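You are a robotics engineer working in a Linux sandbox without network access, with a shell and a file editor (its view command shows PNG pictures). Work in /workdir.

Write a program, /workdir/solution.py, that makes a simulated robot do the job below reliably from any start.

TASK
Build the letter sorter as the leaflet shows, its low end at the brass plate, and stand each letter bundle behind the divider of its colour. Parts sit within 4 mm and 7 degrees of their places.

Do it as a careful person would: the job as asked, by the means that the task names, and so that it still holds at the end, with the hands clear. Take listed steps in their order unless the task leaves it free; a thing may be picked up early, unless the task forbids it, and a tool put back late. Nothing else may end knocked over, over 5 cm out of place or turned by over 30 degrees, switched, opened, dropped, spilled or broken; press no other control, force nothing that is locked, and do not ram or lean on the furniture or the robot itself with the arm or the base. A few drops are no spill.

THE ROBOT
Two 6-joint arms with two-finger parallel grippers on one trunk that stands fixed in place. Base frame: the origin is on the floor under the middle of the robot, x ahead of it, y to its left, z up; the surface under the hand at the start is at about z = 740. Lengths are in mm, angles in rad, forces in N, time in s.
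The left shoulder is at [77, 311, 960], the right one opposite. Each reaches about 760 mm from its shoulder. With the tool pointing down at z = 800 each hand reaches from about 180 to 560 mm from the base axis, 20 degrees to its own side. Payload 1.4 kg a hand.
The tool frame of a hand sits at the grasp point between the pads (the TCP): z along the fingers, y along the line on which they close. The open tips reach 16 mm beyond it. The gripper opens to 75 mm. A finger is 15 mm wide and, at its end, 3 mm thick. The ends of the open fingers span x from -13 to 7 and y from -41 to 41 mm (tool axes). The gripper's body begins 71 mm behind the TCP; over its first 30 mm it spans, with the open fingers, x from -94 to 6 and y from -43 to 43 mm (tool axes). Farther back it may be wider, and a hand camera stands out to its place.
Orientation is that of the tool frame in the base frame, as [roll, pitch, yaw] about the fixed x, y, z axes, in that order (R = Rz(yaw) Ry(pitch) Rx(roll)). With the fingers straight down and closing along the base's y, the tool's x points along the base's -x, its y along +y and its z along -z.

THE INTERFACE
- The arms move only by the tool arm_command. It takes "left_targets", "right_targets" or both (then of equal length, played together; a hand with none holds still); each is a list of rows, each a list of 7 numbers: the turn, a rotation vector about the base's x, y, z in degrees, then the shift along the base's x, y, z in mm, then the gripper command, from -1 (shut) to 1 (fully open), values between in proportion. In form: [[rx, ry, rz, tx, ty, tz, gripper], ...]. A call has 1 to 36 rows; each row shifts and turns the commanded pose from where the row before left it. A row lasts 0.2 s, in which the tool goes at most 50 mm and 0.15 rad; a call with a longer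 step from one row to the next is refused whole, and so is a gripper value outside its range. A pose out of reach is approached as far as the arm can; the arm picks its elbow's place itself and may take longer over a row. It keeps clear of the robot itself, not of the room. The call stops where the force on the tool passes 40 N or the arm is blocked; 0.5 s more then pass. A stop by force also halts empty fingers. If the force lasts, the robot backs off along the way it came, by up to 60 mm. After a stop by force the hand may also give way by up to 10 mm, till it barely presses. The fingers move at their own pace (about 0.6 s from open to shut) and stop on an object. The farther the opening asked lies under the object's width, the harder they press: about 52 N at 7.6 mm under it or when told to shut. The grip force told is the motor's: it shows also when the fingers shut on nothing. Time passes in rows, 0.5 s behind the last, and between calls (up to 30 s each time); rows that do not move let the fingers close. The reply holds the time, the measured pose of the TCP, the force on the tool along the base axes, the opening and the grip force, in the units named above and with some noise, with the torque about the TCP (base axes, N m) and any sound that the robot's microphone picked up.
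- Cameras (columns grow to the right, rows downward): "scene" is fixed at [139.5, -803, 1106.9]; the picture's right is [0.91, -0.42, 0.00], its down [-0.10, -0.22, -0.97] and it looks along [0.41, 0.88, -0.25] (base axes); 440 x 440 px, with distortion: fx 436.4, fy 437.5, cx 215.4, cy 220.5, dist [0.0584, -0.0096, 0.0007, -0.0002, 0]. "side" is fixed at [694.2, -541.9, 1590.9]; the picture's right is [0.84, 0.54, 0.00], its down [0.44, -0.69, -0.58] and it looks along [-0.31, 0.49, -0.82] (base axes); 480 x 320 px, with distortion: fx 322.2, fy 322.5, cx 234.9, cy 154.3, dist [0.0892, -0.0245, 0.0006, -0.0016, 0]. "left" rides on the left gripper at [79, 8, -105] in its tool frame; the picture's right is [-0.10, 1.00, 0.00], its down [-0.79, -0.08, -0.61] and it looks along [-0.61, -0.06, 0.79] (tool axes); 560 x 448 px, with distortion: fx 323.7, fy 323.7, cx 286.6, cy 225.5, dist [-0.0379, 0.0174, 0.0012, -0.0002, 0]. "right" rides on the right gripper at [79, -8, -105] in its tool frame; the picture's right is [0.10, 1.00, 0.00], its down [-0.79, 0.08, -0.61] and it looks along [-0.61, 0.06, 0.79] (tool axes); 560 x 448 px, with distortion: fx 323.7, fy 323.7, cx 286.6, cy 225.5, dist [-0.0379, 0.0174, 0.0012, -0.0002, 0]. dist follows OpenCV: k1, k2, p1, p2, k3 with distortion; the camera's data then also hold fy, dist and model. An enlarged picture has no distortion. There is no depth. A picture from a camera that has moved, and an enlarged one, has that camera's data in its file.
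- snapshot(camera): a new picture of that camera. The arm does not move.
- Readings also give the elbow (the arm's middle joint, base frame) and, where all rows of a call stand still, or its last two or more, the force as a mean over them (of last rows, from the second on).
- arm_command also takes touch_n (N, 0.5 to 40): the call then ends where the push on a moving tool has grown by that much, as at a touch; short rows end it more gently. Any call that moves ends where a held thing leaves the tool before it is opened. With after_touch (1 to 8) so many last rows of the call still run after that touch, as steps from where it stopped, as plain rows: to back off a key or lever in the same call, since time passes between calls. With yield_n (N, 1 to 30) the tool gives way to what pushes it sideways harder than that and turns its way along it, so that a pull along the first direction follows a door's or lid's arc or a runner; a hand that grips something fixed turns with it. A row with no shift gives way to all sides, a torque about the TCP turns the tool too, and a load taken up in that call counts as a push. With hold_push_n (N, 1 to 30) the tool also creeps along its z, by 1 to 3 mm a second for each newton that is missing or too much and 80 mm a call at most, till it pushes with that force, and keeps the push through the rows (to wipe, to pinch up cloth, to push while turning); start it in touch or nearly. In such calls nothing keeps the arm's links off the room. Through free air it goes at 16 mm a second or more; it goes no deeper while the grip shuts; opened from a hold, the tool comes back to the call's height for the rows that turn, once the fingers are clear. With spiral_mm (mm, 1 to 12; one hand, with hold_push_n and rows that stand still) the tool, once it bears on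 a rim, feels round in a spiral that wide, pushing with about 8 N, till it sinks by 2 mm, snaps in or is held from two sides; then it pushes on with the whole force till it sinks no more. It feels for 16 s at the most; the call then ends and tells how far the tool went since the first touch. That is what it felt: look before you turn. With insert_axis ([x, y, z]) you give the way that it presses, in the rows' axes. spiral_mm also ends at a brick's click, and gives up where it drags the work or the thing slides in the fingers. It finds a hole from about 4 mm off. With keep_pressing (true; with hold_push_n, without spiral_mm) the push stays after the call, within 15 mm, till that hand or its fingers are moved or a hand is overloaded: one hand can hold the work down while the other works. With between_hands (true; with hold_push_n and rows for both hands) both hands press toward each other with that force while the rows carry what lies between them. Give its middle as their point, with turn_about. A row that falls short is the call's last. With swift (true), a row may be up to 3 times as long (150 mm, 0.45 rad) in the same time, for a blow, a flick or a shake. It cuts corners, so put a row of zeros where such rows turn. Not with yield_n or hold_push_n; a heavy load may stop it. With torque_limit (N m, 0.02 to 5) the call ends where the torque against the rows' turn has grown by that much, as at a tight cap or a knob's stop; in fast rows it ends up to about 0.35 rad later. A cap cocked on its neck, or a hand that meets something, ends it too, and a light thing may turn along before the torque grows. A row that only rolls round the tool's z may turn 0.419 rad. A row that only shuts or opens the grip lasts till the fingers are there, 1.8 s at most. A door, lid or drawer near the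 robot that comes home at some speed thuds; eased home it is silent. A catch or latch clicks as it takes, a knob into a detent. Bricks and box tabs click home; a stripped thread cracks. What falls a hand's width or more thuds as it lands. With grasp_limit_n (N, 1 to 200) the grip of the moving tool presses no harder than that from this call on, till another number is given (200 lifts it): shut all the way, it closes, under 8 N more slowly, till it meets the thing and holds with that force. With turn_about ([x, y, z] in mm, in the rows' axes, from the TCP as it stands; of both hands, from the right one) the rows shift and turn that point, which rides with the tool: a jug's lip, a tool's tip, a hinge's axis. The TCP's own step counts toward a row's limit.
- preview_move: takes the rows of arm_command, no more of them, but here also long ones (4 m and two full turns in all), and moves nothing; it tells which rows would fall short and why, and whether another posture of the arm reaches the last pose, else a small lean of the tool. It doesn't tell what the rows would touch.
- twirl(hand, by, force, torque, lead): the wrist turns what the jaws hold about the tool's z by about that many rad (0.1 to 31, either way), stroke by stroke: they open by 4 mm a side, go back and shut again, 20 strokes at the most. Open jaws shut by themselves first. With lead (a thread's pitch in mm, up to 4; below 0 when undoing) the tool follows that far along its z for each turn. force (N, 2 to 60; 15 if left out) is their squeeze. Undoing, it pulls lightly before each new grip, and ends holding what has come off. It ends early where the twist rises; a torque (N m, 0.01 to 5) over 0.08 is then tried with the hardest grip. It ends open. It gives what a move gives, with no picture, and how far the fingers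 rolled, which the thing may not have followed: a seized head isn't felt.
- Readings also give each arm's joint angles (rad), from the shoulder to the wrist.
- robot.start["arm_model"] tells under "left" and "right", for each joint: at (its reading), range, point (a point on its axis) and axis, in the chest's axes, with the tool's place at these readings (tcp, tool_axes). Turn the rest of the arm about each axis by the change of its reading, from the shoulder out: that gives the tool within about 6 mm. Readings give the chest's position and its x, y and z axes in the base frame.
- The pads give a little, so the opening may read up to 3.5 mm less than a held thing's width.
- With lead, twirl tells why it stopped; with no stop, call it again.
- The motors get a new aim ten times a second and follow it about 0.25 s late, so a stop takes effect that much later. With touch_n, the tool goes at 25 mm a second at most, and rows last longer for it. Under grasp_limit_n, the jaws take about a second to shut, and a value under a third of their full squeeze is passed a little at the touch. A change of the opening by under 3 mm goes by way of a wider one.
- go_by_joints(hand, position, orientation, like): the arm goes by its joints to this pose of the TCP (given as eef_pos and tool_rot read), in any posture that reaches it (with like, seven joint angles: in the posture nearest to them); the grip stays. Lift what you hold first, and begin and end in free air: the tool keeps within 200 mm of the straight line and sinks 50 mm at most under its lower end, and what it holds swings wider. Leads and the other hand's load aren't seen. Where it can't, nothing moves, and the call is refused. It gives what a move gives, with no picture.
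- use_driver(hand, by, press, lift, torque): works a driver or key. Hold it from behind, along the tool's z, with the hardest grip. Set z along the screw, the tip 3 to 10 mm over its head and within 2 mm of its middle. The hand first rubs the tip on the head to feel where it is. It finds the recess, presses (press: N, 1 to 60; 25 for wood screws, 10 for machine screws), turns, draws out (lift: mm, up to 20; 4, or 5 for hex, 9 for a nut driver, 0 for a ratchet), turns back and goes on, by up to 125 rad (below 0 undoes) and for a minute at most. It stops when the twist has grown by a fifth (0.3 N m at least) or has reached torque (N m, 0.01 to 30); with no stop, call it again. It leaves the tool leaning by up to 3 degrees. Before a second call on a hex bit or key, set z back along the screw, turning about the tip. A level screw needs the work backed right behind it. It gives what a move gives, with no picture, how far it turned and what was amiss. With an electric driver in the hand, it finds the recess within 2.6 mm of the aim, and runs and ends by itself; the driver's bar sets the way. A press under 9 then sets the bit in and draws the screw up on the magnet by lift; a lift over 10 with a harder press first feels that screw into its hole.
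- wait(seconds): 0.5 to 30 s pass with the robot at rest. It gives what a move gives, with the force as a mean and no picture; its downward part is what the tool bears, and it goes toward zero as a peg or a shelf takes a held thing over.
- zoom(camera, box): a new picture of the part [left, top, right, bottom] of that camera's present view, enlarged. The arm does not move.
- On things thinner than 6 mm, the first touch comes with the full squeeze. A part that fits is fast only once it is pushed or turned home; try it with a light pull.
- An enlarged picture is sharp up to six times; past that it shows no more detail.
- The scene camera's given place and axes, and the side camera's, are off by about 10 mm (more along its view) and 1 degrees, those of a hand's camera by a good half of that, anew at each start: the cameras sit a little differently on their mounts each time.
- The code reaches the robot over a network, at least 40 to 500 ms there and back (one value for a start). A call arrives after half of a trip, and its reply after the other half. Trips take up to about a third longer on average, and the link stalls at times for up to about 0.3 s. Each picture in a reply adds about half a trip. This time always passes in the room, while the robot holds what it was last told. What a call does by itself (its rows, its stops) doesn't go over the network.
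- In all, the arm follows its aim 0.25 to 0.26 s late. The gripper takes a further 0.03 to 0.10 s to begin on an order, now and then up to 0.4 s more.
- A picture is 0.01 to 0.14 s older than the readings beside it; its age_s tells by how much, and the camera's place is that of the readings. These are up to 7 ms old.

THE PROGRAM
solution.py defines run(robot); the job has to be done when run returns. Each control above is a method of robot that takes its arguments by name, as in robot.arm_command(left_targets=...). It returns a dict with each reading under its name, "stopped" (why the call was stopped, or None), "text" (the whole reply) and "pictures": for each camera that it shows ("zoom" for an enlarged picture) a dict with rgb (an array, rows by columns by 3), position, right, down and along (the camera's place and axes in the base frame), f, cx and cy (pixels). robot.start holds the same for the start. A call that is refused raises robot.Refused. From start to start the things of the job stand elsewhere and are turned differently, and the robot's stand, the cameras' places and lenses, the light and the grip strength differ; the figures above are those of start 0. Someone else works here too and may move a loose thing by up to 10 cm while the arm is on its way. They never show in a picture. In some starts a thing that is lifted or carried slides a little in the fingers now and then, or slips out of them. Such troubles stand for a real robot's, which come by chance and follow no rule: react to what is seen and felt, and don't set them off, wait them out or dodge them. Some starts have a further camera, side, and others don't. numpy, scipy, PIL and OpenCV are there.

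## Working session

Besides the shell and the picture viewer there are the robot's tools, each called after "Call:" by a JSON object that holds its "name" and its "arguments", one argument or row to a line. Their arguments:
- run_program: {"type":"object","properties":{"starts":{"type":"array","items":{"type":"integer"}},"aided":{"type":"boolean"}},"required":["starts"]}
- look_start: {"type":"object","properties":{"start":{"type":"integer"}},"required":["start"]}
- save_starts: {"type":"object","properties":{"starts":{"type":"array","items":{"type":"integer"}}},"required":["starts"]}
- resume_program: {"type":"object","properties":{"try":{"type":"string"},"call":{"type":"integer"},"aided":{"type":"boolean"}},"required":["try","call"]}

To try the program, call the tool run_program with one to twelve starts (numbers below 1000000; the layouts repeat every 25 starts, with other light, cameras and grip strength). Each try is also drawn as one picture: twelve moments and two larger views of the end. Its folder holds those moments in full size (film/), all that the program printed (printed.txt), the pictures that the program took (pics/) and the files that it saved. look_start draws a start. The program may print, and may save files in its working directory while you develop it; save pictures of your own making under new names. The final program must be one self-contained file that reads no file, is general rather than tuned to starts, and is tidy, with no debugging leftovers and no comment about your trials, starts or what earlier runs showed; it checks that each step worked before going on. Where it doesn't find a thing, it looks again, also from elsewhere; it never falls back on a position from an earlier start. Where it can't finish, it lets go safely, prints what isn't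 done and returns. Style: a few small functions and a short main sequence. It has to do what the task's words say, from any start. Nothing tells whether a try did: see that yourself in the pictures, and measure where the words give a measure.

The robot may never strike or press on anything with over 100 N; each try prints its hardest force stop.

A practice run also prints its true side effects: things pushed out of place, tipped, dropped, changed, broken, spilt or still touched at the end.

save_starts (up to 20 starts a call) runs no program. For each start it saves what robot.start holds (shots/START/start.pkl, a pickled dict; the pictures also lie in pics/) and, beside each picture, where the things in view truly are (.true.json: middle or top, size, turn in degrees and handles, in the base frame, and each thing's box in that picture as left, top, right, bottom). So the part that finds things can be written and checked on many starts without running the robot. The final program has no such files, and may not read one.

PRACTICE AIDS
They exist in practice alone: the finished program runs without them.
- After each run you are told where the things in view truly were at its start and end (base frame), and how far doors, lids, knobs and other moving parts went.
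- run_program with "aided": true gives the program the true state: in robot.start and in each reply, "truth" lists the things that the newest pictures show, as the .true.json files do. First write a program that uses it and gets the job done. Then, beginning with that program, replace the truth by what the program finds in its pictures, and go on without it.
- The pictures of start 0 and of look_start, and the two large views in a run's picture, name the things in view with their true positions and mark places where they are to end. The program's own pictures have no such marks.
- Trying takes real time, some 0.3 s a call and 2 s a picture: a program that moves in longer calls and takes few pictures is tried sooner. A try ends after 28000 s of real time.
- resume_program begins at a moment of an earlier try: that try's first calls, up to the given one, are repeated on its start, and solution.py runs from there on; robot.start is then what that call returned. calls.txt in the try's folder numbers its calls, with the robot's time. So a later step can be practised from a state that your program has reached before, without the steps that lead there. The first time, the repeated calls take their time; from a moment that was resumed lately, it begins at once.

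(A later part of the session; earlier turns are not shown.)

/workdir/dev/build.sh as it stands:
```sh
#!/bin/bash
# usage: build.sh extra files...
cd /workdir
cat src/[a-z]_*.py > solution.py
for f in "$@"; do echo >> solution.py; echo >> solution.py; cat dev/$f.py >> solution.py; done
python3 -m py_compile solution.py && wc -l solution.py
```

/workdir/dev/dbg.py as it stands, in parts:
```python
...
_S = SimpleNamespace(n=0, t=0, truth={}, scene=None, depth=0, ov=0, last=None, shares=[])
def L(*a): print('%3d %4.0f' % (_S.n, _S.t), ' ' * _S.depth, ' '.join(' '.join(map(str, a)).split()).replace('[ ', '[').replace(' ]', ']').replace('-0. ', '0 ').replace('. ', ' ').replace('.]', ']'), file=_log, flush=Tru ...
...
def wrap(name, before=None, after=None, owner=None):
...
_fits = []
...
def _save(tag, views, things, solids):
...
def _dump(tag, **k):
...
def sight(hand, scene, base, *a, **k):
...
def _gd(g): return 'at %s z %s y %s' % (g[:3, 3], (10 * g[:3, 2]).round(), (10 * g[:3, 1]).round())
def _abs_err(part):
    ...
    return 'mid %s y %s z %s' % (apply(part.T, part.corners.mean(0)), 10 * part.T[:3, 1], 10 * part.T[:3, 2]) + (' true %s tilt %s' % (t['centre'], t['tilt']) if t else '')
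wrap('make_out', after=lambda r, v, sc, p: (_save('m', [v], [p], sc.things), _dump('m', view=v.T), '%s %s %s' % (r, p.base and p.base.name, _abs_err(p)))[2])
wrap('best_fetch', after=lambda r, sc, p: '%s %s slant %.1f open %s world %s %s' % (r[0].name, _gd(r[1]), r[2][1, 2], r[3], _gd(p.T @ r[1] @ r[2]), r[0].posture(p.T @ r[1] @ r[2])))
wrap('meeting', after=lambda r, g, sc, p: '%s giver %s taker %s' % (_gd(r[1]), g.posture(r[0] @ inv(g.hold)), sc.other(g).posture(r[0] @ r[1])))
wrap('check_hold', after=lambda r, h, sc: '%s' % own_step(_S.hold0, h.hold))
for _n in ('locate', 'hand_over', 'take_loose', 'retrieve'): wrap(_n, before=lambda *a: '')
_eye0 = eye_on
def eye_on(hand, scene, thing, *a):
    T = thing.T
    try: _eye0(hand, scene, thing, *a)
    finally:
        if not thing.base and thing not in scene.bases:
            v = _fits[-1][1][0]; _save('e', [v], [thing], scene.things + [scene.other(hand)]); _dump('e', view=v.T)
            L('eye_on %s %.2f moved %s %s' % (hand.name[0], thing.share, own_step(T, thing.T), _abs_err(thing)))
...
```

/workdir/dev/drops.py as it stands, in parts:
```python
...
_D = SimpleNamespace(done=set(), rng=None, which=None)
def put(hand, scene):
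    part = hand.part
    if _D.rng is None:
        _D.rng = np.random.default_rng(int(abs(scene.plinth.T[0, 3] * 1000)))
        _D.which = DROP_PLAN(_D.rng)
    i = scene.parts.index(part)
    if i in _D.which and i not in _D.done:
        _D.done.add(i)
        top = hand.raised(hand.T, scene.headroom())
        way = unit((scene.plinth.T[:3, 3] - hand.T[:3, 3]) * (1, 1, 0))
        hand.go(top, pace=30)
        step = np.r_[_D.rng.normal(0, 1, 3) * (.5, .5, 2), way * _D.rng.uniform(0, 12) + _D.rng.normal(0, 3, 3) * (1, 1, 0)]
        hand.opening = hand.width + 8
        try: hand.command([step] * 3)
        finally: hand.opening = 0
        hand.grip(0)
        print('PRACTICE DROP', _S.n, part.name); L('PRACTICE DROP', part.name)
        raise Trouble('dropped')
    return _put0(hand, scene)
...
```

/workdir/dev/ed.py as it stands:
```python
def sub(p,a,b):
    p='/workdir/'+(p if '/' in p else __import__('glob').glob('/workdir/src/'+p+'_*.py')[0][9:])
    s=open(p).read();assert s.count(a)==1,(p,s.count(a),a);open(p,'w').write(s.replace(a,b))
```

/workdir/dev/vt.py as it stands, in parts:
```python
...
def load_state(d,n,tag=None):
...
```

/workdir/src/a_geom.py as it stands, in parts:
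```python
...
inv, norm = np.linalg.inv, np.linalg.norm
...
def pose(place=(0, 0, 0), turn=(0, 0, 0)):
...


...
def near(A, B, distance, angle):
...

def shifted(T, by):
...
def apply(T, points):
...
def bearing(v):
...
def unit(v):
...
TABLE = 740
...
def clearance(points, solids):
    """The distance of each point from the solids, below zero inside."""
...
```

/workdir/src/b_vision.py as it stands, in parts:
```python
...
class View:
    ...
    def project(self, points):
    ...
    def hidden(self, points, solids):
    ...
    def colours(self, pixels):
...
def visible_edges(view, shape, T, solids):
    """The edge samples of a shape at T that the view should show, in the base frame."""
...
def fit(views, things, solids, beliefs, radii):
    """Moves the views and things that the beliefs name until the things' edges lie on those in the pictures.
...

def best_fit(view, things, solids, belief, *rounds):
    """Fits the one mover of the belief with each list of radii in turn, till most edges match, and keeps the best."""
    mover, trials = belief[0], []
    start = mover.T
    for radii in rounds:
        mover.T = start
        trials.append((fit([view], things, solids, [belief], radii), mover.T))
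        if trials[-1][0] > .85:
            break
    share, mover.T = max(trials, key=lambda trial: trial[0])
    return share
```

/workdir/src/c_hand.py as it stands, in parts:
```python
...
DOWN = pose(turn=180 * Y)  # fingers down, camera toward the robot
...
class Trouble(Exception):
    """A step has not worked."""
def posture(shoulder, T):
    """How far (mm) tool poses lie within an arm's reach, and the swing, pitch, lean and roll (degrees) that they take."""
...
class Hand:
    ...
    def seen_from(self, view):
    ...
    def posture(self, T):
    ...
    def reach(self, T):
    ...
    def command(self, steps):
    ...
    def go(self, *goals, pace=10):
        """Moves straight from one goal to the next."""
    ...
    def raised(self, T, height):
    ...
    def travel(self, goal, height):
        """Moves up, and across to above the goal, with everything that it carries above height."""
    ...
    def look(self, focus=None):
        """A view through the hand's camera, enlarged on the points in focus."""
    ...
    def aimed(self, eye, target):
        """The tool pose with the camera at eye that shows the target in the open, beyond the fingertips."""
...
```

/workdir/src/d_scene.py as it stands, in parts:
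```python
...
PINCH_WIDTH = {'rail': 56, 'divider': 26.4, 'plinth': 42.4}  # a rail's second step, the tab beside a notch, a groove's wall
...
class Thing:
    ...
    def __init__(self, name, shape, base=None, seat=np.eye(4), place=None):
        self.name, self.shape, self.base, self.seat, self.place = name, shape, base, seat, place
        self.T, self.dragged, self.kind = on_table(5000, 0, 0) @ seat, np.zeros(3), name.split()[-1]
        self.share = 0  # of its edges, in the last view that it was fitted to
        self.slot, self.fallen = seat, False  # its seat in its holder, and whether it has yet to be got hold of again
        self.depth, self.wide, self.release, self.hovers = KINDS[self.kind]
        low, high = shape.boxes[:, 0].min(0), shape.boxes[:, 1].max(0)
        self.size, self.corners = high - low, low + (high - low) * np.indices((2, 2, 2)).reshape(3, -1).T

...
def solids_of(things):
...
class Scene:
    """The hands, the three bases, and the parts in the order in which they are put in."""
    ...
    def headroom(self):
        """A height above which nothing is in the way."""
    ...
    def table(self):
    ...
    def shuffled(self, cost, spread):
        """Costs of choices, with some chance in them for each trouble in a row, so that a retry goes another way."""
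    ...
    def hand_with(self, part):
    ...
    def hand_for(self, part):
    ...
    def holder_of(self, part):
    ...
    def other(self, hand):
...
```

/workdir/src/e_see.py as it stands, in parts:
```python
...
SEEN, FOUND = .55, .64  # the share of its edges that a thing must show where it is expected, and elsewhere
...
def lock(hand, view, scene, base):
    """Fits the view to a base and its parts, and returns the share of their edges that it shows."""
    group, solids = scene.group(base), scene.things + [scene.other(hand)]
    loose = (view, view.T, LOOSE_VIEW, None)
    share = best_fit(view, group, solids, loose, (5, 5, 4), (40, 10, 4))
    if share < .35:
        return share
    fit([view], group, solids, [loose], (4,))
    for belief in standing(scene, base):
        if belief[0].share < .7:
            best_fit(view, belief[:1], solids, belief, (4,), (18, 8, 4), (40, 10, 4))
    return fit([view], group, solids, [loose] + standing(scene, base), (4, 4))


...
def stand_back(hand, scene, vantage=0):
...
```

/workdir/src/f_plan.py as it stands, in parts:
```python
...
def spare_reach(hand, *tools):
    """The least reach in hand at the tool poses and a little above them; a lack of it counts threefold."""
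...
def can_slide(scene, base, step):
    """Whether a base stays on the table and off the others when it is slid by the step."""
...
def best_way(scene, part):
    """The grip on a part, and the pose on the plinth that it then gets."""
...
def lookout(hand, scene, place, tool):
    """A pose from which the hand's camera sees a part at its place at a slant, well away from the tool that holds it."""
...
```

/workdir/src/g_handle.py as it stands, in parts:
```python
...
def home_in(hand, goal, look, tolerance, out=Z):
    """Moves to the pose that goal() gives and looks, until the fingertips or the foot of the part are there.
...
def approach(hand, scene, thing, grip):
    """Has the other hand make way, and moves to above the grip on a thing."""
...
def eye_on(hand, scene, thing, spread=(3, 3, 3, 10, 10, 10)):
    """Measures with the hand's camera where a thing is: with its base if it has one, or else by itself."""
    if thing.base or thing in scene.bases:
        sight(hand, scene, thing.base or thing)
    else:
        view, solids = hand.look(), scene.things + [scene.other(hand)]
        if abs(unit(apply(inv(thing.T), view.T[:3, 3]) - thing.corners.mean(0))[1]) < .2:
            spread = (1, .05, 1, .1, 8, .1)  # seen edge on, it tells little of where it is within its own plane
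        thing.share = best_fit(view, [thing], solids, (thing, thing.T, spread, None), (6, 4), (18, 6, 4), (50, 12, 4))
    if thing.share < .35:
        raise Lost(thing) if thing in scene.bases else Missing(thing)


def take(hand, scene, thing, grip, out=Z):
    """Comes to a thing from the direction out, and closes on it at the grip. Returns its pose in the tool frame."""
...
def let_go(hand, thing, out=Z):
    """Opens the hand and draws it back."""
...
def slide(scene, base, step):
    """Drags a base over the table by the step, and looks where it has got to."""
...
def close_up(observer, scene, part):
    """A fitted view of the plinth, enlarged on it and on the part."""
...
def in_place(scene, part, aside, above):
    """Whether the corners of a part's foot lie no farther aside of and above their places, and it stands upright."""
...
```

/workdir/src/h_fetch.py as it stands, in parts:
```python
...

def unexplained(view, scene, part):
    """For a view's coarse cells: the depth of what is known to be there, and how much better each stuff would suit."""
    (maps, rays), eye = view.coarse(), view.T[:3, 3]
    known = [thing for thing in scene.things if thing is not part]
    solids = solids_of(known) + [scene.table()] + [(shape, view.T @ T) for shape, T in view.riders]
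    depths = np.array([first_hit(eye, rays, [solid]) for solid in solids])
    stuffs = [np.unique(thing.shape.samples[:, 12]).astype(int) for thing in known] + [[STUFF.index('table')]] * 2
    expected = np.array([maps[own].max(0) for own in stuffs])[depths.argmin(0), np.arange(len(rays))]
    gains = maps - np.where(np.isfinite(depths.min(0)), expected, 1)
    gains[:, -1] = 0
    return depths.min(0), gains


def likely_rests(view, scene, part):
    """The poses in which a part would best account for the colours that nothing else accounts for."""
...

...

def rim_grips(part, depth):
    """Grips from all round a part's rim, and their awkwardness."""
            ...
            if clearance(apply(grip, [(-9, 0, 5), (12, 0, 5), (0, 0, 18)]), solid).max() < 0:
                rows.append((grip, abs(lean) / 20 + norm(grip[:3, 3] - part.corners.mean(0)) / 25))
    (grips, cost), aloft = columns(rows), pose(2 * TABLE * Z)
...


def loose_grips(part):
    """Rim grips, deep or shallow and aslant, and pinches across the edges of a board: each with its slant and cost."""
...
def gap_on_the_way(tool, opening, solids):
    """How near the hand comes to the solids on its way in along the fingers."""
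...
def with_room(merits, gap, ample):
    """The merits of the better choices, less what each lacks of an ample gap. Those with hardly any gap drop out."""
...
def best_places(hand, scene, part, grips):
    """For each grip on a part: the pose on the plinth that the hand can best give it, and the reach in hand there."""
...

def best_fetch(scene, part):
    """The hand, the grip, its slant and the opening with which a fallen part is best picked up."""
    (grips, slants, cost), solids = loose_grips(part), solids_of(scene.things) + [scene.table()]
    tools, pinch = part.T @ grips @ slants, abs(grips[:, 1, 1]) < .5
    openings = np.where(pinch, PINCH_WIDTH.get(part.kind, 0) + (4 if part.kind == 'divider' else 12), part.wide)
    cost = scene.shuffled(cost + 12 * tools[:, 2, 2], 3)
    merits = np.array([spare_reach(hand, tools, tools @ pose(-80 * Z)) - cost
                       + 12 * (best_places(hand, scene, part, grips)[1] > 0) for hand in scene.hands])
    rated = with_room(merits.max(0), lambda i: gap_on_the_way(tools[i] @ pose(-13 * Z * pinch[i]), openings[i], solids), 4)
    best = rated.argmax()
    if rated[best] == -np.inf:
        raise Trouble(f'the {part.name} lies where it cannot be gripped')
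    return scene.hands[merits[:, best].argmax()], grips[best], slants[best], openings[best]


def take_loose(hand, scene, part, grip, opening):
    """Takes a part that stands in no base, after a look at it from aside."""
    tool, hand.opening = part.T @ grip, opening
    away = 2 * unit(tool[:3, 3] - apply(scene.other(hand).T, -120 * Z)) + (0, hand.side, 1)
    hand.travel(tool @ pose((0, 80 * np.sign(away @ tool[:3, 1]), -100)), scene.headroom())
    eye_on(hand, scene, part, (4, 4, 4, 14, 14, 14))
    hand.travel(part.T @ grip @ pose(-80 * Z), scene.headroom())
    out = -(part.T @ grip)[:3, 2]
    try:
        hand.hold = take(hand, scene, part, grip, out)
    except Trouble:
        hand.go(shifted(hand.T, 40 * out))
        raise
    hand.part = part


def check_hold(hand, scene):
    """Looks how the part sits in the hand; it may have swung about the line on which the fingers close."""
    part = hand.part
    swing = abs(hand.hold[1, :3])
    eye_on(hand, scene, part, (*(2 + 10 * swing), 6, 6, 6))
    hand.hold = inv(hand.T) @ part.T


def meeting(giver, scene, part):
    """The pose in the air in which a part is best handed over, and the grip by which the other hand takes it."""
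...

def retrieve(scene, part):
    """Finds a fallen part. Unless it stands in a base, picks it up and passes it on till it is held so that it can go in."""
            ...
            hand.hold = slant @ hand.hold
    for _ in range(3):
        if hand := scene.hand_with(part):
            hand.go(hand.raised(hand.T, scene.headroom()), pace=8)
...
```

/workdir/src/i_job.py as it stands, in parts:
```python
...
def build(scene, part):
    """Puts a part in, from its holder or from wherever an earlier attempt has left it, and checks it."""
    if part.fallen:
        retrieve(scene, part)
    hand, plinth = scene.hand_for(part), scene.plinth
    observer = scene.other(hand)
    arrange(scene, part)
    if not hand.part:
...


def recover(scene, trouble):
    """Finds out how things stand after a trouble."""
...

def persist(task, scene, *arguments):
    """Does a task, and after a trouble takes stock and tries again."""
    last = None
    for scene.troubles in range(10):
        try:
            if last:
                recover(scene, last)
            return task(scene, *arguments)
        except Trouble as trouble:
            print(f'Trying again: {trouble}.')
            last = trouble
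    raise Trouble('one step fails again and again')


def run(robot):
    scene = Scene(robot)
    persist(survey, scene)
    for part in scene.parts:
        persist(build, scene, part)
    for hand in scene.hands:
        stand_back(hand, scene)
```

```bash
cd /workdir; for s in 13 15 16; do echo == $s; grep "PRACTICE\|make_out\|best_fetch\|meeting\|take width\|check_hold" runs/023_start$s/log.txt | awk '/PRACTICE/{n=0} {n++} n<9' | cut -c1-235 | sed 's/array(//;s/(\([0-9-]*\)\.[0-9]*,/(\1,/g'; done
```

```text
== 13
 30   70    take width 41.2 off [-0.6 0.1 0 -0.4 1.6 0.2]
 49  114    take width 2.9 off [-0.2 -0.2 -0.1 -0.4 -0.5 -0.6]
 64  152    take width 2.8 off [-0.3 -0.2 -0.1 -1 0 -0.8]
 79  188   take width 5.0 off [0 0.3 -0.1 0.2 1 0.6]
 84  195   PRACTICE DROP first rail
 88  203     make_out True board holder mid [542.5 230.7 797] y [10 -0.7 0.1] z [-0.1 0 10] true [542.0, 229.0, 797.0] tilt 0
 97  237   take width 5.4 off [-0.1 0.1 0 0.6 0.5 1.8]
121  279   take width 5.3 off [-0.2 0 -0.2 0.3 1.1 -0.4]
148  328   take width 3.3 off [0 -0.3 0 -2 -0.4 0.7]
172  367   take width 3.4 off [-0.1 -0.5 0 -1.2 -0.8 0.1]
196  416   take width 3.3 off [-0.3 -0.1 -0.1 -1.7 -0.1 0.4]
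201  424   PRACTICE DROP red divider
205  432     make_out True None mid [466 237.4 806.9] y [-8.5 0.5 -5.3] z [-5.3 -0.6 8.4] true [459.0, 233.0, 801.0] tilt 13
205  432    best_fetch left at [78 0 36.6] z [-8 0 -6] y [0 10 0] slant 0.0 open 22.0 world at [471.9 315.8 804.9] z [3 -7 -6] y [-8 1 -5] (111, [23 , 0.1, -52.2, 50.4]))
216  473     take width 3.2 off [0 0.2 -0.2 -0.1 1.2 0.5]
218  480    check_hold [-0.2 -0.2 -0.5 0.8 0.5 -0.4]
219  482     meeting at [-44 0 60] z [6 0 -8] y [0 10 0] giver (90, [-8.5, -29.8, -30.2, 102.9])) taker (79, array([29.4, -51 , 38.8, 57.6]))
221  488     check_hold [0 -0.2 -0.4 1.2 0.7 -0.8]
231  506      take width 3.2 off [-0.2 0 0 0.2 1 -0.8]
323  732   PRACTICE DROP yellow divider
327  739     make_out True None mid [332.7 252.9 758.3] y [2.8 0 -9.6] z [-2.8 9.6 -0.8] true [338.0, 244.0, 758.0] tilt 96
327  739    best_fetch left at [66.8 -9.5 2] z [0 10 0] y [10 0 0] slant 0.0 open 30.4 world at [403.7 230.4 789] z [3 0 -10] y [9 3 3] (110, [-20.4, -13.6, 4.9, -53.7]))
340  774     take width 25.2 off [-0.3 -0.1 0.1 -0.9 -0.2 -0.3]
342  782    check_hold [-0.3 -0.2 0.1 0.2 -0.1 1.1]
343  783     meeting at [-44 0 60] z [-3 0 -9] y [0 -10 -0] giver (56, [-20.5, -10.6, -29 , 98.3])) taker (98, array([37.8, -68.6, 12.3, -67.8]))
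345  793     check_hold [-0.2 -0.2 0 0.2 0.1 1.1]
355  808      take width 3.0 off [0.1 -0.2 0 -1 0 -1]
408  945   PRACTICE DROP red bundle
412  953     make_out True letter holder mid [572.3 -280.2 792.1] y [-9.8 2 -0] z [0 0 10] true [573.0, -286.0, 793.0] tilt 0
419  989   take width 21.3 off [-0.2 0 -0.2 0.3 0.9 -1.7]
444 1048   take width 21.6 off [-0.1 -0.3 0.1 -1.4 0.5 0.8]
472 1123   take width 21.6 off [-0.3 -0.3 -0.3 -0.9 0 0.2]
477 1133   PRACTICE DROP green bundle
481 1142     make_out True None mid [550.8 -272.9 776.6] y [0.1 0 10] z [9 -4.3 -0.1] true [551.0, -275.0, 777.0] tilt 90
481 1142    !! best_fetch the green bundle lies where it cannot be gripped
485 1162     make_out True None mid [555.5 -272.3 776.2] y [0.1 0 -10] z [9 -4.3 0] true [551.0, -275.0, 777.0] tilt 90
485 1162    !! best_fetch the green bundle lies where it cannot be gripped
489 1185     make_out True None mid [554.1 -274.4 776.8] y [0 0.2 10] z [9 -4.4 0.1] true [551.0, -275.0, 777.0] tilt 90
489 1185    !! best_fetch the green bundle lies where it cannot be gripped
493 1207     make_out True None mid [552.4 -271.8 775.1] y [-0.1 -0.2 -10] z [9 -4.3 0] true [551.0, -275.0, 777.0] tilt 90
== 15
 26   71    take width 41.4 off [-0.1 0.1 -0.1 0.3 1.9 -0.2]
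 44  115    take width 3.0 off [-0.3 0.1 0.1 -0.9 -1.2 0.2]
 59  156    take width 2.9 off [-0.2 0 -0.1 -1.2 -1.4 -0.1]
 76  197   take width 5.1 off [0.1 0.1 -0.1 -0.4 -0.9 -0.2]
100  240   take width 5.1 off [-0.2 -0.2 0.1 -0.5 -0.2 -1.2]
105  247   PRACTICE DROP second rail
109  254     make_out True board holder mid [512.9 178.6 797] y [9.9 -1.4 0.1] z [-0.1 0.1 10] true [514.0, 175.0, 797.0] tilt 0
116  293   take width 5.3 off [-0.2 -0.1 0.2 0.2 -1.4 1.3]
149  348   take width 3.0 off [0.2 0.3 -0.2 0.1 -1.3 1]
173  394   take width 3.4 off [-0.1 -0.1 0.1 -0.7 -0.9 0.6]
197  440   take width 3.1 off [0 0.1 0.2 0.2 -1.4 0.6]
202  448   PRACTICE DROP red divider
206  456     make_out True board holder mid [476.4 187.7 794.2] y [9.9 -1.3 -0] z [0 0 10] true [478.0, 182.0, 794.0] tilt 0
213  497   take width 2.9 off [0 0.2 0.4 -0.6 -0.9 0.7]
240  549   take width 3.0 off [0 0.2 0.1 0.6 -0.7 0.1]
268  603    take width 3.2 off [0.1 0.3 -0.1 -0.2 -0.4 0.2]
290  651   take width 3.3 off [0 0.1 -0.2 -0.6 -0.6 0]
295  660   PRACTICE DROP yellow divider
299  668     make_out True None mid [385.2 188.3 791.8] y [9.9 -1.5 0.3] z [-0.3 0 10] true [386.0, 190.0, 794.0] tilt 3
299  668    best_fetch left at [-12 0 60] z [0 0 -10] y [0 -10 -0] slant 0.0 open 22.0 world at [386.6 200.2 805.8] z [0 0 -10] y [-10 2 -0] (122, [-9.6, -2.5, 0 , 90.5]))
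308  703     take width 3.1 off [0.4 0.1 0 -0.5 -0.2 0.4]
310  710    check_hold [0.1 0.3 -0.2 -0.5 0 -0.1]
335  782    take width 21.9 off [-0.2 0.1 -0.1 -1.2 -0.8 1.1]
353  831   take width 21.4 off [-0.2 0.2 -0.1 0.1 0.5 -0.8]
358  840   PRACTICE DROP red bundle
362  847     make_out True None mid [560.3 -342.4 778] y [-0.1 0.1 10] z [9.6 -2.6 0.1] true [569.0, -341.0, 777.0] tilt 90
362  847    !! best_fetch the red bundle lies where it cannot be gripped
366  868     make_out True None mid [559.3 -345.1 779.2] y [-0.4 0.3 10] z [9.6 -2.8 0.4] true [569.0, -341.0, 777.0] tilt 90
366  868    !! best_fetch the red bundle lies where it cannot be gripped
370  887     make_out True None mid [561.9 -343.5 776.6] y [0.4 -0.1 -10] z [9.7 -2.6 0.4] true [569.0, -341.0, 777.0] tilt 90
370  887    !! best_fetch the red bundle lies where it cannot be gripped
374  906     make_out True None mid [561.6 -346.1 776.4] y [0.2 0 -10] z [9.7 -2.5 0.2] true [569.0, -341.0, 777.0] tilt 90
== 16
 33  101    take width 41.6 off [-1 0 0.2 -0.4 1.5 0.2]
 46  135    take width 3.2 off [0.1 0.2 0.2 -0.7 -0.4 -0.3]
 62  182    take width 3.0 off [0.1 0 0.1 -1.2 1.2 0.9]
 77  216    take width 41.5 off [-0.3 0.3 -0.1 -0.4 1.5 -0.3]
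 92  252    take width 41.4 off [0.5 -0.1 0.3 -0.3 -2.7 -0]
108  282   take width 5.5 off [0 -0.1 0.4 -1.3 0 0.5]
132  326   take width 5.4 off [-0.2 -0.2 0.2 -1.1 0.1 0.3]
137  333   PRACTICE DROP second rail
141  340     make_out True board holder mid [545.3 234.3 796] y [9.9 1.7 0.1] z [-0.1 0.1 10] true [542.0, 231.0, 797.0] tilt 0
152  375    take width 5.3 off [-0.1 0 -0.3 0.3 0.2 0.9]
167  415   take width 5.2 off [-0.1 -0.4 0 -1.4 0.2 -0.4]
191  458   take width 3.1 off [0 -0.1 0.1 0.6 -0.2 2]
196  465   PRACTICE DROP black divider
200  474     make_out True board holder mid [438.3 213.8 792.5] y [-9.8 -1.7 0.7] z [0.7 0 10] true [435.0, 213.0, 794.0] tilt 4
207  516   take width 3.1 off [-0.2 -0.1 0.2 -0.2 -0.8 1.6]
234  564   take width 2.9 off [-0.2 0.1 -0.1 -0.4 0 0.9]
260  611   take width 3.3 off [0 -0.1 -0.2 -0.5 0 -1.2]
287  659   take width 3.0 off [0 -0.1 0 0.3 0.5 0.9]
313  708    take width 3.1 off [0 0.3 0 -1 -0.3 0.9]
334  753   take width 3.5 off [-0.3 0 0 -0.1 -0.1 0.4]
339  762   PRACTICE DROP yellow divider
343  768     make_out True None mid [436.8 207.7 800.3] y [-9.7 -1.8 -1.7] z [1.6 1.1 -9.8] true [430.0, 204.0, 794.0] tilt 0
343  768    best_fetch left at [-5.9 0 32] z [0 0 10] y [0 -10 0] slant 0.0 open 22.0 world at [433.4 212 814.5] z [2 1 -10] y [10 2 2] (147, [-22.4, -7 , 8.5, -56.6]))
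354  800     take width 3.2 off [-1.7 -0.8 -0.1 -2.5 7 0.4]
356  808    check_hold [-2.4 -0.3 0.3 -0.1 0.3 -0.4]
357  809     meeting at [68 0 60] z [-6 0 -8] y [0 -10 -0] giver (118, [-34.6, -84.5, -51.2, -41.3])) taker (119, array([7.4, -45.2, 49.8, -100.8]))
359  818     check_hold [-3.1 -0.4 0.7 0.6 0.7 0]
367  832      take width 3.0 off [0.1 0 0 -0.5 0.7 0.5]
```

```bash
cd /workdir; python3 - <<'E'
import sys; sys.path.insert(0,'dev')
from ed import sub
sub('b','def best_fit(view, things, solids, belief, *rounds):','def best_fit(views, things, solids, belief, *rounds):')
sub('b','trials.append((fit([view], things, solids, [belief], radii), mover.T))','trials.append((fit(views, things, solids, [belief], radii), mover.T))')
sub('e','share = best_fit(view, group,','share = best_fit([view], group,')
sub('e','best_fit(view, belief[:1]','best_fit([view], belief[:1]')
sub('g','best_fit(view, [thing]','best_fit([view], [thing]')
s=open('src/h_fetch.py').read()
def between(a,b,new):
    global s
    i,j=s.index(a),s.index(b);s=s[:i]+new+s[j:]
between('def likely_rests','def rim_grips','''def colour_merit(views, scene, part):
    """A measure of how much of the unexplained colour a part would account for, by its turns and its middle's places."""
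    clues, spots = [(view, *unexplained(view, scene, part)) for view in views], part.shape.spots

    def merit(turns, places):
        R, total = turns.as_matrix().swapaxes(1, 2), 0
        points, normals = (spots[:, :3] - part.middle) @ R + places[:, None], spots[:, 3:6] @ R
        for view, depth, gains in clues:
            cells, away = view.cells(points), (points - view.T[:3, 3]) @ view.T[:3, 2]
            area = (normals * (view.T[:3, 3] - points)).sum(-1).clip(0) / away ** 3
            total += (gains[spots[:, 6].astype(int), cells] * area * (away < depth[cells] + 4)).sum(1)
        return total
    return merit


def likely_rests(views, scene, part):
    """Poses of a part, flat or aslant and near where it was, that suit the colours in the views."""
    merit, random, count = colour_merit(views, scene, part), scene.random, 4000

    def lowest(turns):
        return TABLE - ((part.corners - part.middle) @ turns.as_matrix()[:, 2].T).min(0)

    for flat, T in product((True, False, False), (part.T, scene.holder_of(part).T @ part.slot)):
        angles = random.random((count, 3)) * 360
        angles[:, :2] = (0, 90) if flat else angles[:, :2]
        turns = Rotation.from_euler('yxz', angles, degrees=True)
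        heights = lowest(turns) + random.choice([0, 10, 24, 24, 100 * random.random()], count)
        places = np.c_[apply(T, part.middle)[:2] + random.normal(0, 70, (count, 2)), heights]
        for spread in (16, 12, 9, 7, 5, 4, 3, 2):
            best = np.argsort(-merit(turns, places))[:60].repeat(20)
            wobble = random.normal(0, spread, (2, len(best), 3))
            turns = Rotation.from_rotvec(wobble[0] * (Z if flat else .7), degrees=True) * turns[best]
            places = places[best] + wobble[1]
            places[:, 2] = np.maximum(places[:, 2], lowest(turns))
        best = merit(turns, places).argmax()
        for flip in (0 * Z, 180 * X, 180 * Y, 180 * Z):
            yield pose(places[best], turns[best].as_rotvec(degrees=True)) @ pose(turn=flip) @ pose(-part.middle)


def lettering(view, scene, part):
    """How much more lettering the view shows in the upper half of a bundle's band than in the lower."""
    z, x = np.mgrid[9:82:2, -32:33:2]
    face = np.full(x.shape, 12 * np.sign(apply(inv(part.T), view.T[:3, 3])[1]))
    points = apply(part.T, np.stack([x, face, z], -1))
    free = ~view.hidden(points.reshape(-1, 3), solids_of(scene.things)).reshape(x.shape)
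    roughness = abs(np.gradient(np.log(view.colours(view.project(points)).sum(-1) + 12), axis=1))
    return ((roughness - .03) * free * np.sign(z - 45)).sum()


def make_out(views, scene, part):
    """Finds how a fallen part lies: the pose, resting on something, at which the views show most of its edges."""
    holder, trials = scene.holder_of(part), [(0, part.T)]
    around = solids_of(thing for thing in scene.things if thing is not part) + [scene.table()]
    toppled = [holder.T @ part.slot @ pose((0, aside, 15 + abs(tilt) / 30), tilt * X)
               for aside in (-20, 0, 20) for tilt in (-90, -50, -20, 20, 50, 90)]
    for T in [holder.T @ part.slot, scene.plinth.T @ part.place, *toppled, *likely_rests(views, scene, part)]:
        part.T = T
        share = best_fit(views, [part], scene.things, (part, T, (6, 6, 6, 12, 12, 12), None), (30, 10, 4), (8, 4))
        shown = sum(len(visible_edges(view, part.shape, part.T, solids_of(scene.things))) for view in views)
        resting = clearance(apply(part.T, part.shape.points()), around).min() < 6
        trials.append(((share - .5) * shown * resting, part.T))
    evidence, found = max(trials, key=lambda trial: trial[0])
    part.T = found if evidence > 15 else trials[0][1]
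    if evidence <= 15:
        raise Trouble(f'the {part.name} cannot be found')
    if part.kind == 'bundle' and sum(lettering(view, scene, part) for view in views) < 0:
        part.T = part.T @ pose(part.size[2] * Z, 180 * Y)
    for (base, seat), turn in product(((holder, part.slot), (scene.plinth, part.place)), (0, 180)):
        if near(part.T, base.T @ seat @ pose(turn=turn * Z), 8, 7):
            part.base, part.seat = base, seat @ pose(turn=turn * Z)


def locate(scene, part):
    """Looks from three places for a part that has fallen, and notes how it lies."""
    spot, views = np.r_[apply(part.T, part.middle)[:2], TABLE + 40], []
    hand, bases = scene.hands[int(spot[1] < 0)], sorted(scene.bases, key=lambda base: norm(base.T[:3, 3] - spot))
    eyes = np.mgrid[100:spot[0] - 20:40, -250:251:50, 1040:1101:30].reshape(3, -1).T + spot[1] * Y
    poses = np.array([hand.aimed(eye, spot) for eye in eyes])
    cost = scene.shuffled(norm(eyes - spot, axis=1) + 20 * np.maximum(0, 10 - hand.reach(poses)), 40)
    stand_back(scene.other(hand), scene, 2)
    hand.opening = 75
    for _ in range(3):
        hand.travel(poses[cost.argmin()], scene.headroom())
        cost += 2 * np.maximum(0, 220 - norm(eyes - eyes[cost.argmin()], axis=1))
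        if not views:
            with suppress(Lost):
                sight(hand, scene, bases[1])
            views.append(sight(hand, scene, bases[0]))
        elif lock(hand, view := hand.look(), scene, bases[0]) > SEEN:
            views.append(view)
            hand.seen_from(view)
    make_out(views, scene, part)


''')
s=s.replace("norm(grip[:3, 3] - part.corners.mean(0))","norm(grip[:3, 3] - part.middle)")
between('def best_fetch','def take_loose','''def best_fetch(scene, part):
    """The merit, the hand, the grip, its slant and the opening with which a fallen part is best picked up."""
    (grips, slants, cost), solids = loose_grips(part), solids_of(scene.things) + [scene.table()]
    tools, pinch = part.T @ grips @ slants, abs(grips[:, 1, 1]) < .5
    openings = np.where(pinch, PINCH_WIDTH.get(part.kind, 0) + (4 if part.kind == 'divider' else 12), part.wide)
    cost = scene.shuffled(cost + 12 * tools[:, 2, 2], 3)
    merits = np.array([spare_reach(hand, tools, tools @ pose(-80 * Z)) - cost
                       + 12 * (best_places(hand, scene, part, grips)[1] > 0) for hand in scene.hands])
    rated = with_room(merits.max(0), lambda i: gap_on_the_way(tools[i] @ pose(-13 * Z * pinch[i]), openings[i], solids), 4)
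    best = rated.argmax()
    return rated[best], scene.hands[merits[:, best].argmax()], grips[best], slants[best], openings[best]


def pushes(scene, part):
    """Ways to push a flat bundle till it juts out from what it lies on: merit, hand, grip in its frame, and shift."""
    start, middle = part.T, apply(part.T, part.middle)
    around = solids_of(thing for thing in scene.things if thing is not part) + [scene.table()]
    for axis in (X, -X, Z, -Z):
        way, half = unit(start[:3, :3] @ axis * (1, 1, 0)), abs(part.size @ axis) / 2
        lengths = np.arange(10, 250, 4)
        length = lengths[np.argmax(clearance(middle - 16 * Z + np.outer(lengths + half - 32, way), around) > 0)]
        path = apply(start, part.shape.points()) + 5 * Z + np.linspace(0, length, 8)[:, None, None] * way
        tool = pose(middle - way * (half + 18) + 13 * Z, (bearing(way) + 180) * Z) @ DOWN
        tools = [tool, shifted(tool, way * (length + 10))]
        if clearance(path, around).min() > 0 and min(gap_on_the_way(T, PUSHING_WIDTH, around) for T in tools) > 3:
            hand = max(scene.hands, key=lambda hand: spare_reach(hand, *tools))
            part.T = shifted(start, way * length)
            merit, part.T = best_fetch(scene, part)[0] + spare_reach(hand, *tools) - length / 10, start
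            yield merit, hand, inv(start) @ tool, way * length


def push_out(scene, part):
    """Pushes a bundle that lies too flat to be gripped to where a finger can get under it."""
    ways = [way for way in pushes(scene, part) if way[0] > -100] if part.kind == 'bundle' else []
    if not ways:
        raise Trouble(f'the {part.name} lies where it cannot be gripped')
    _, hand, grip, shift = max(ways, key=lambda way: way[0])
    stand_back(scene.other(hand), scene, 2)
    hand.opening = PUSHING_WIDTH
    hand.travel(part.T @ grip, scene.headroom())
    eye_on(hand, scene, part)
    home_in(hand, lambda: shifted(part.T @ grip, 40 * Z), lambda: eye_on(hand, scene, part), 2.5)
    tool = part.T @ grip
    hand.go(tool, shifted(tool, shift + 10 * unit(shift)), shifted(tool, shift), shifted(tool, shift + 40 * Z), pace=7)
    part.T = shifted(part.T, shift)


''')
between('def retrieve','    for _ in range(3):\n        if hand := scene.hand_with','''def fetch(scene, part):
    """Finds a fallen part, and picks it up unless it stands in a base."""
    for _ in range(3):
        locate(scene, part)
        if part.base:
            return
        merit, hand, grip, slant, opening = best_fetch(scene, part)
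        if merit > -np.inf:
            stand_back(scene.other(hand), scene, 2)
            take_loose(hand, scene, part, grip @ slant, opening)
            hand.hold = slant @ hand.hold
            return
        push_out(scene, part)
    raise Trouble(f'the {part.name} lies where it cannot be gripped')


def retrieve(scene, part):
    """Gets hold of a fallen part, and passes it from hand to hand till it is held so that it can go in."""
    if not scene.hand_with(part):
        fetch(scene, part)
''')
s=s.replace("def unexplained(","PUSHING_WIDTH = 34\n\n\ndef unexplained(")
open('src/h_fetch.py','w').write(s)
sub('d',"self.size, self.corners = high - low, low + (high - low) * np.indices((2, 2, 2)).reshape(3, -1).T","self.size, self.middle = high - low, (high + low) / 2\n        self.corners = low + self.size * np.indices((2, 2, 2)).reshape(3, -1).T")
sub('g',"- thing.corners.mean(0))[1])","- thing.middle)[1])")
open('src/g_handle.py','a').write('''

def put_back(hand, scene):
    """Stands the part in the hand in its slot again."""
    part, holder = hand.part, scene.holder_of(hand.part)
    seats = [part.slot, part.slot @ pose(turn=180 * Z)]
    seat = max(seats, key=lambda seat: hand.reach(holder.T @ seat @ inv(hand.hold)))

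    def above(up):
        return shifted(holder.T @ seat @ inv(hand.hold), up * Z)

    stand_back(scene.other(hand), scene, 2)
    hand.travel(above(0), scene.headroom())
    sight(hand, scene, holder)
    home_in(hand, lambda: above(28), lambda: sight(hand, scene, holder), 1.4)
    hand.go(above(-1), pace=5)
    part.base, part.seat, part.fallen = holder, seat, False
    let_go(hand, part)


def lay_down(hand, scene):
    """Lowers the part in the hand onto the freest spot of the table and lets go."""
    part, spots = hand.part, np.mgrid[scene.front + 70:560:20, -500:501:20, TABLE + 10:TABLE + 11].reshape(3, -1).T
    low = hand.raised(pose(turn=hand.posture(hand.T)[1][0] * Z) @ DOWN, TABLE)
    tools = np.array([shifted(low, (spot - apply(low @ hand.hold, part.middle)) * (1, 1, 0)) for spot in spots])
    best = np.argmax(np.minimum(clearance(spots, solids_of(scene.bases)), 120) + 3 * spare_reach(hand, tools))
    with suppress(Trouble):
        hand.travel(tools[best], scene.headroom())
        hand.go(tools[best], pace=6)
    let_go(hand, part)
''')
s=open('src/i_job.py').read()
s=s.replace('''    if part.fallen:
        retrieve(scene, part)
''','''    if part.fallen:
        retrieve(scene, part)
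    elif scene.troubles == 5 and scene.hand_with(part):
        put_back(scene.hand_with(part), scene)
''')
s=s[:s.index('def persist')]+'''def persist(task, scene, *arguments):
    """Does a task, and after a trouble takes stock and tries again."""
    last = None
    for scene.troubles in range(12):
        try:
            if last:
                recover(scene, last)
            return task(scene, *arguments)
        except Trouble as trouble:
            print(f'Trouble: {trouble}.')
            last = trouble
    raise last


def misplaced(scene):
    """The parts that neither hand's camera shows in their places."""
    doubtful = scene.parts
    for hand in scene.hands:
        stand_back(scene.other(hand), scene)
        place = scene.plinth.T @ doubtful[-1].place
        hand.opening = 75
        hand.travel(lookout(hand, scene, place, scene.other(hand).T), scene.headroom())
        sight(hand, scene, scene.plinth)
        close_up(hand, scene, doubtful[-1])
        doubtful = [part for part in doubtful if part.share < .25 or not in_place(scene, part, 5, 5)]
        if not doubtful:
            break
    return doubtful


def withdraw(scene):
    """Sets down what the hands still hold, and takes them clear of the work."""
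    for hand in scene.hands:
        with suppress(Trouble):
            if hand.part and hand.width > 1 and not hand.part.fallen:
                put_back(hand, scene)
        with suppress(Trouble):
            if hand.part and hand.width > 1:
                lay_down(hand, scene)
        with suppress(Trouble):
            hand.part = None
            stand_back(hand, scene)


def run(robot):
    scene = Scene(robot)
    undone = list(scene.parts)
    try:
        persist(survey, scene)
        for part in scene.parts:
            persist(build, scene, part)
            undone.remove(part)
        undone = persist(misplaced, scene)
    except Trouble as trouble:
        print(f'Giving up: {trouble}.')
    withdraw(scene)
    print('Not in place: ' + ', '.join(part.name for part in undone) + '.' if undone else 'The sorter is built and filled.')
'''
open('src/i_job.py','w').write(s)
sub('dev/dbg.py',"wrap('make_out', after=lambda r, v, sc, p: (_save('m', [v], [p], sc.things), _dump('m', view=v.T), '%s %s %s' % (r, p.base and p.base.name, _abs_err(p)))[2])",
"wrap('make_out', before=lambda v, sc, p: (_dump('M', views=[x.T for x in v], part=p.name), _pk.dump([(x.rgb.astype(np.float16), x.f, x.centre, x.T, x.riders and (x.riders[0][0].boxes, x.riders[0][1])) for x in v], open('views_%03d.pkl' % _S.n, 'wb')), len(v))[2], after=lambda r, v, sc, p: (_save('m', v, [p], sc.things), _dump('m', views=[x.T for x in v]), '%s %s' % (p.base and p.base.name, _abs_err(p)))[2])")
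sub('dev/dbg.py',"'%s %s slant %.1f open %s world %s %s' % (r[0].name, _gd(r[1]), r[2][1, 2], r[3], _gd(p.T @ r[1] @ r[2]), r[0].posture(p.T @ r[1] @ r[2])))",
"'%.0f %s %s slant %.1f open %s world %s %s' % (r[0], r[1].name, _gd(r[2]), r[3][1, 2], r[4], _gd(p.T @ r[2] @ r[3]), r[1].posture(p.T @ r[2] @ r[3])[1].round()))")
sub('dev/dbg.py',"g.posture(r[0] @ inv(g.hold)), sc.other(g).posture(r[0] @ r[1])))","g.posture(r[0] @ inv(g.hold))[1].round(), sc.other(g).posture(r[0] @ r[1])[1].round()))")
sub('dev/dbg.py',"('locate', 'hand_over', 'take_loose', 'retrieve')","('locate', 'hand_over', 'take_loose', 'retrieve', 'push_out', 'put_back', 'lay_down', 'misplaced')")
sub('dev/dbg.py',"v = _fits[-1][1][0]; _save('e'","v = _fits[-1][1][0]; _save('e'")
E
cd dev; cat > t19.py <<'E'
from vt import *
def gd(g): return 'at %s z %s y %s'%(g[:3,3],g[:3,2],g[:3,1])
for d,n,name in (('023_start13',481,'green bundle'),('023_start15',362,'red bundle')):
    d='/workdir/runs/'+d;sc,_,S,by=load_state(d,n,'m');sc.front=S['front'];part=by[name]
    for t in sc.parts: t.place=S['place'][t.name]
    t=time.time();print(best_fetch(sc,part)[0],time.time()-t)
    for m,h,g,shift in pushes(sc,part):
        T=part.T;part.T=shifted(T,shift);r=best_fetch(sc,part);w=part.T@r[2]@r[3];part.T=T
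        print(m,h.name,shift,spare_reach(h,T@g),r[0],r[1].name,gd(r[2]),gd(w),r[1].posture(w))
    print(time.time()-t)
E
python3 t19.py
```

```text
-inf 7.2471160888671875
-inf right [18.02 37.94 -0.  ] 20.0 -inf left at [-52.   0.  14.] z [-0.34  0.    0.94] y [0. 1. 0.] at [ 518.48 -268.67  776.86] z [ 0.7  -0.71 -0.  ] y [ 0.01 -0.    1.  ] (-7.738133441964692, array([-56.97, -88.46,  11.  , -88.08]))
-113.18001389705034 right [-23.17 -48.78   0.  ] -103.57842309039177 -4.201590806658565 right at [-68.     0.    71.59] z [0.77 0.   0.64] y [0. 1. 0.] at [ 522.91 -394.34  779.17] z [ 0.84  0.39 -0.38] y [0.35 0.15 0.93] (100.0382875697097, array([-30.49, -60.6 ,  49.22, -68.19]))
39.01209878921509
-inf 5.376413345336914
-62.195755723838204 right [11.04 40.52 -0.  ] 17.174630044645994 -75.17038576848414 left at [68.    0.   38.86] z [-0.94  0.    0.34] y [0. 1. 0.] at [ 583.35 -235.17  779.95] z [ 0.08 -0.93 -0.36] y [ 0.02 -0.36  0.93] (-15.306359621081697, array([ -39.48,  -62.71,  -42.27, -110.03]))
-105.40398536085021 right [-13.15 -48.24   0.  ] -98.95850898597052 -1.4454763748796964 right at [-68.     0.     6.14] z [0.77 0.   0.64] y [0. 1. 0.] at [ 492.19 -445.74  780.63] z [ 0.77  0.52 -0.37] y [0.3  0.22 0.93] (154.38110958807988, array([-38.3 , -41.79,  60.61, -45.91]))
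28.870094060897827
```

```bash
cd /workdir; python3 - <<'E'
import sys; sys.path.insert(0,'dev')
from ed import sub
sub('h','''        tool = pose(middle - way * (half + 18) + 13 * Z, (bearing(way) + 180) * Z) @ DOWN
        tools = [tool, shifted(tool, way * (length + 10))]
        if clearance(path, around).min() > 0 and min(gap_on_the_way(T, PUSHING_WIDTH, around) for T in tools) > 3:
            hand = max(scene.hands, key=lambda hand: spare_reach(hand, *tools))
            part.T = shifted(start, way * length)
            merit, part.T = best_fetch(scene, part)[0] + spare_reach(hand, *tools) - length / 10, start
            yield merit, hand, inv(start) @ tool, way * length
''','''        if clearance(path, around).min() > 0:
            part.T = shifted(start, way * length)
            merit, part.T = best_fetch(scene, part)[0] - length / 10, start
            for hand, (turn, flank) in product(scene.hands, ((180, 8), (0, 17))):
                tool = pose(middle - way * (half + flank + 10) + 13 * Z, (bearing(way) + turn) * Z) @ DOWN
                tools = [tool, shifted(tool, way * (length + 10))]
                if min(gap_on_the_way(T, PUSHING_WIDTH, around) for T in tools) > 3:
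                    yield merit + spare_reach(hand, *tools), hand, inv(start) @ tool, way * length
''')
E
cd dev; sed -i 's/^        T=part.T;part.T=shifted/        if m<-100: continue\n        T=part.T;part.T=shifted/' t19.py; python3 t19.py; cd ..; sed -i 's/^def DROP_PLAN.*/def DROP_PLAN(rng): return [0, 1, 2 + int(rng.integers(0, 3)), 5 + int(rng.integers(0, 2)), 7, 8, 9, 10]/' dev/drops.py
python3 - <<'E'
s=open('/workdir/dev/drops.py').read()
s=s.replace("way * _D.rng.uniform(0, 12) + _D.rng.normal(0, 3, 3)","way * _D.rng.uniform(2, 14) + _D.rng.normal(0, 4, 3)")
open('/workdir/dev/drops.py','w').write(s)
E
cat > dev/quick.py <<'E'
# ---- practice: drop, retrieve and put back, without building
def _quick(robot):
    scene = Scene(robot)
    persist(survey, scene)
    rng = np.random.default_rng(int(abs(scene.plinth.T[0, 3] * 1000)))
    def pick(scene, part):
        if part.fallen: retrieve(scene, part)
        if not scene.hand_with(part):
            arrange_holder(scene, part)
            hand = scene.hand_for(part); grip, _ = best_way(scene, part)
            approach(hand, scene, part, grip)
            hand.hold = take(hand, scene, part, grip); hand.part, part.base = part, None
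            hand.go(shifted(hand.T, 25 * Z), pace=6)
    def arrange_holder(scene, part):
        if part.base.T[0, 3] > 500 and can_slide(scene, part.base, step := np.array([0, 0, 0, 470 - part.base.T[0, 3], 0, 0])): slide(scene, part.base, step)
    def back(scene, part):
        if part.fallen: retrieve(scene, part)
        if scene.hand_with(part): put_back(scene.hand_with(part), scene)
    for i in QUICK:
        part = scene.parts[i]
        persist(pick, scene, part); hand = scene.hand_with(part)
        way = unit((scene.plinth.T[:3, 3] - hand.T[:3, 3]) * (1, 1, 0))
        hand.go(hand.raised(hand.T, scene.headroom()), pace=30)
        step = np.r_[rng.normal(0, 1, 3) * (.5, .5, 2), way * rng.uniform(0, 10) + rng.normal(0, 6, 3) * (1, 1, 0)]
        hand.opening = hand.width + 8
        with suppress(Trouble): hand.command([step] * 3)
        hand.grip(0); print('PRACTICE DROP', _S.n, part.name); L('PRACTICE DROP', part.name)
        recover(scene, None)
        try:
            for scene.troubles in range(4):
                try:
                    if scene.troubles: recover(scene, last)
                    back(scene, part); break
                except Trouble as e: print(' ', e); last = e
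            else: print('FAILED', part.name); part.T = part.T; continue
        finally: pass
        if part is not scene.parts[QUICK[-1]] and KEEP_OUT: pass
    withdraw(scene)
KEEP_OUT = False
QUICK = [8, 9, 7, 10, 1, 0]
_run = _quick
E
dev/build.sh dbg drops
```

```text
-inf 8.495989799499512
33.44008731842041
-inf 5.6451499462127686
-62.195755723838204 right [11.04 40.52 -0.  ] 17.174630044645994 -75.17038576848414 left at [68.    0.   38.86] z [-0.94  0.    0.34] y [0. 1. 0.] at [ 583.35 -235.17  779.95] z [ 0.08 -0.93 -0.36] y [ 0.02 -0.36  0.93] (-15.306359621081697, array([ -39.48,  -62.71,  -42.27, -110.03]))
-74.19505491956556 right [11.04 40.52 -0.  ] 11.535135776391542 -75.17038576848414 left at [68.    0.   38.86] z [-0.94  0.    0.34] y [0. 1. 0.] at [ 583.35 -235.17  779.95] z [ 0.08 -0.93 -0.36] y [ 0.02 -0.36  0.93] (-15.306359621081697, array([ -39.48,  -62.71,  -42.27, -110.03]))
-9.71678809736543 right [-13.15 -48.24   0.  ] -3.271311722484711 -1.4454763748796964 right at [-68.     0.     6.14] z [0.77 0.   0.64] y [0. 1. 0.] at [ 492.19 -445.74  780.63] z [ 0.77  0.52 -0.37] y [0.3  0.22 0.93] (154.38110958807988, array([-38.3 , -41.79,  60.61, -45.91]))
40.65802502632141
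1833 solution.py
```

```bash
cd /workdir; python3 - <<'E'
import sys; sys.path.insert(0,'dev')
from ed import sub
sub('h',"((180, 8), (0, 17))","((180, 8), (90, 10), (-90, 10), (0, 17))")
sub('h',"PUSHING_WIDTH = 34","PUSHING_WIDTH = 10")
E
cd dev; python3 t19.py | cut -c1-120; cd ..; dev/build.sh dbg quick
```

```text
-inf 8.242059230804443
33.37181854248047
-inf 5.449848890304565
-62.195755723838204 right [11.04 40.52 -0.  ] 17.174630044645994 -75.17038576848414 left at [68.    0.   38.86] z [-0.94
-74.19505491956556 right [11.04 40.52 -0.  ] 11.535135776391542 -75.17038576848414 left at [68.    0.   38.86] z [-0.94 
-9.71678809736543 right [-13.15 -48.24   0.  ] -3.271311722484711 -1.4454763748796964 right at [-68.     0.     6.14] z 
40.252294063568115
1851 solution.py
```

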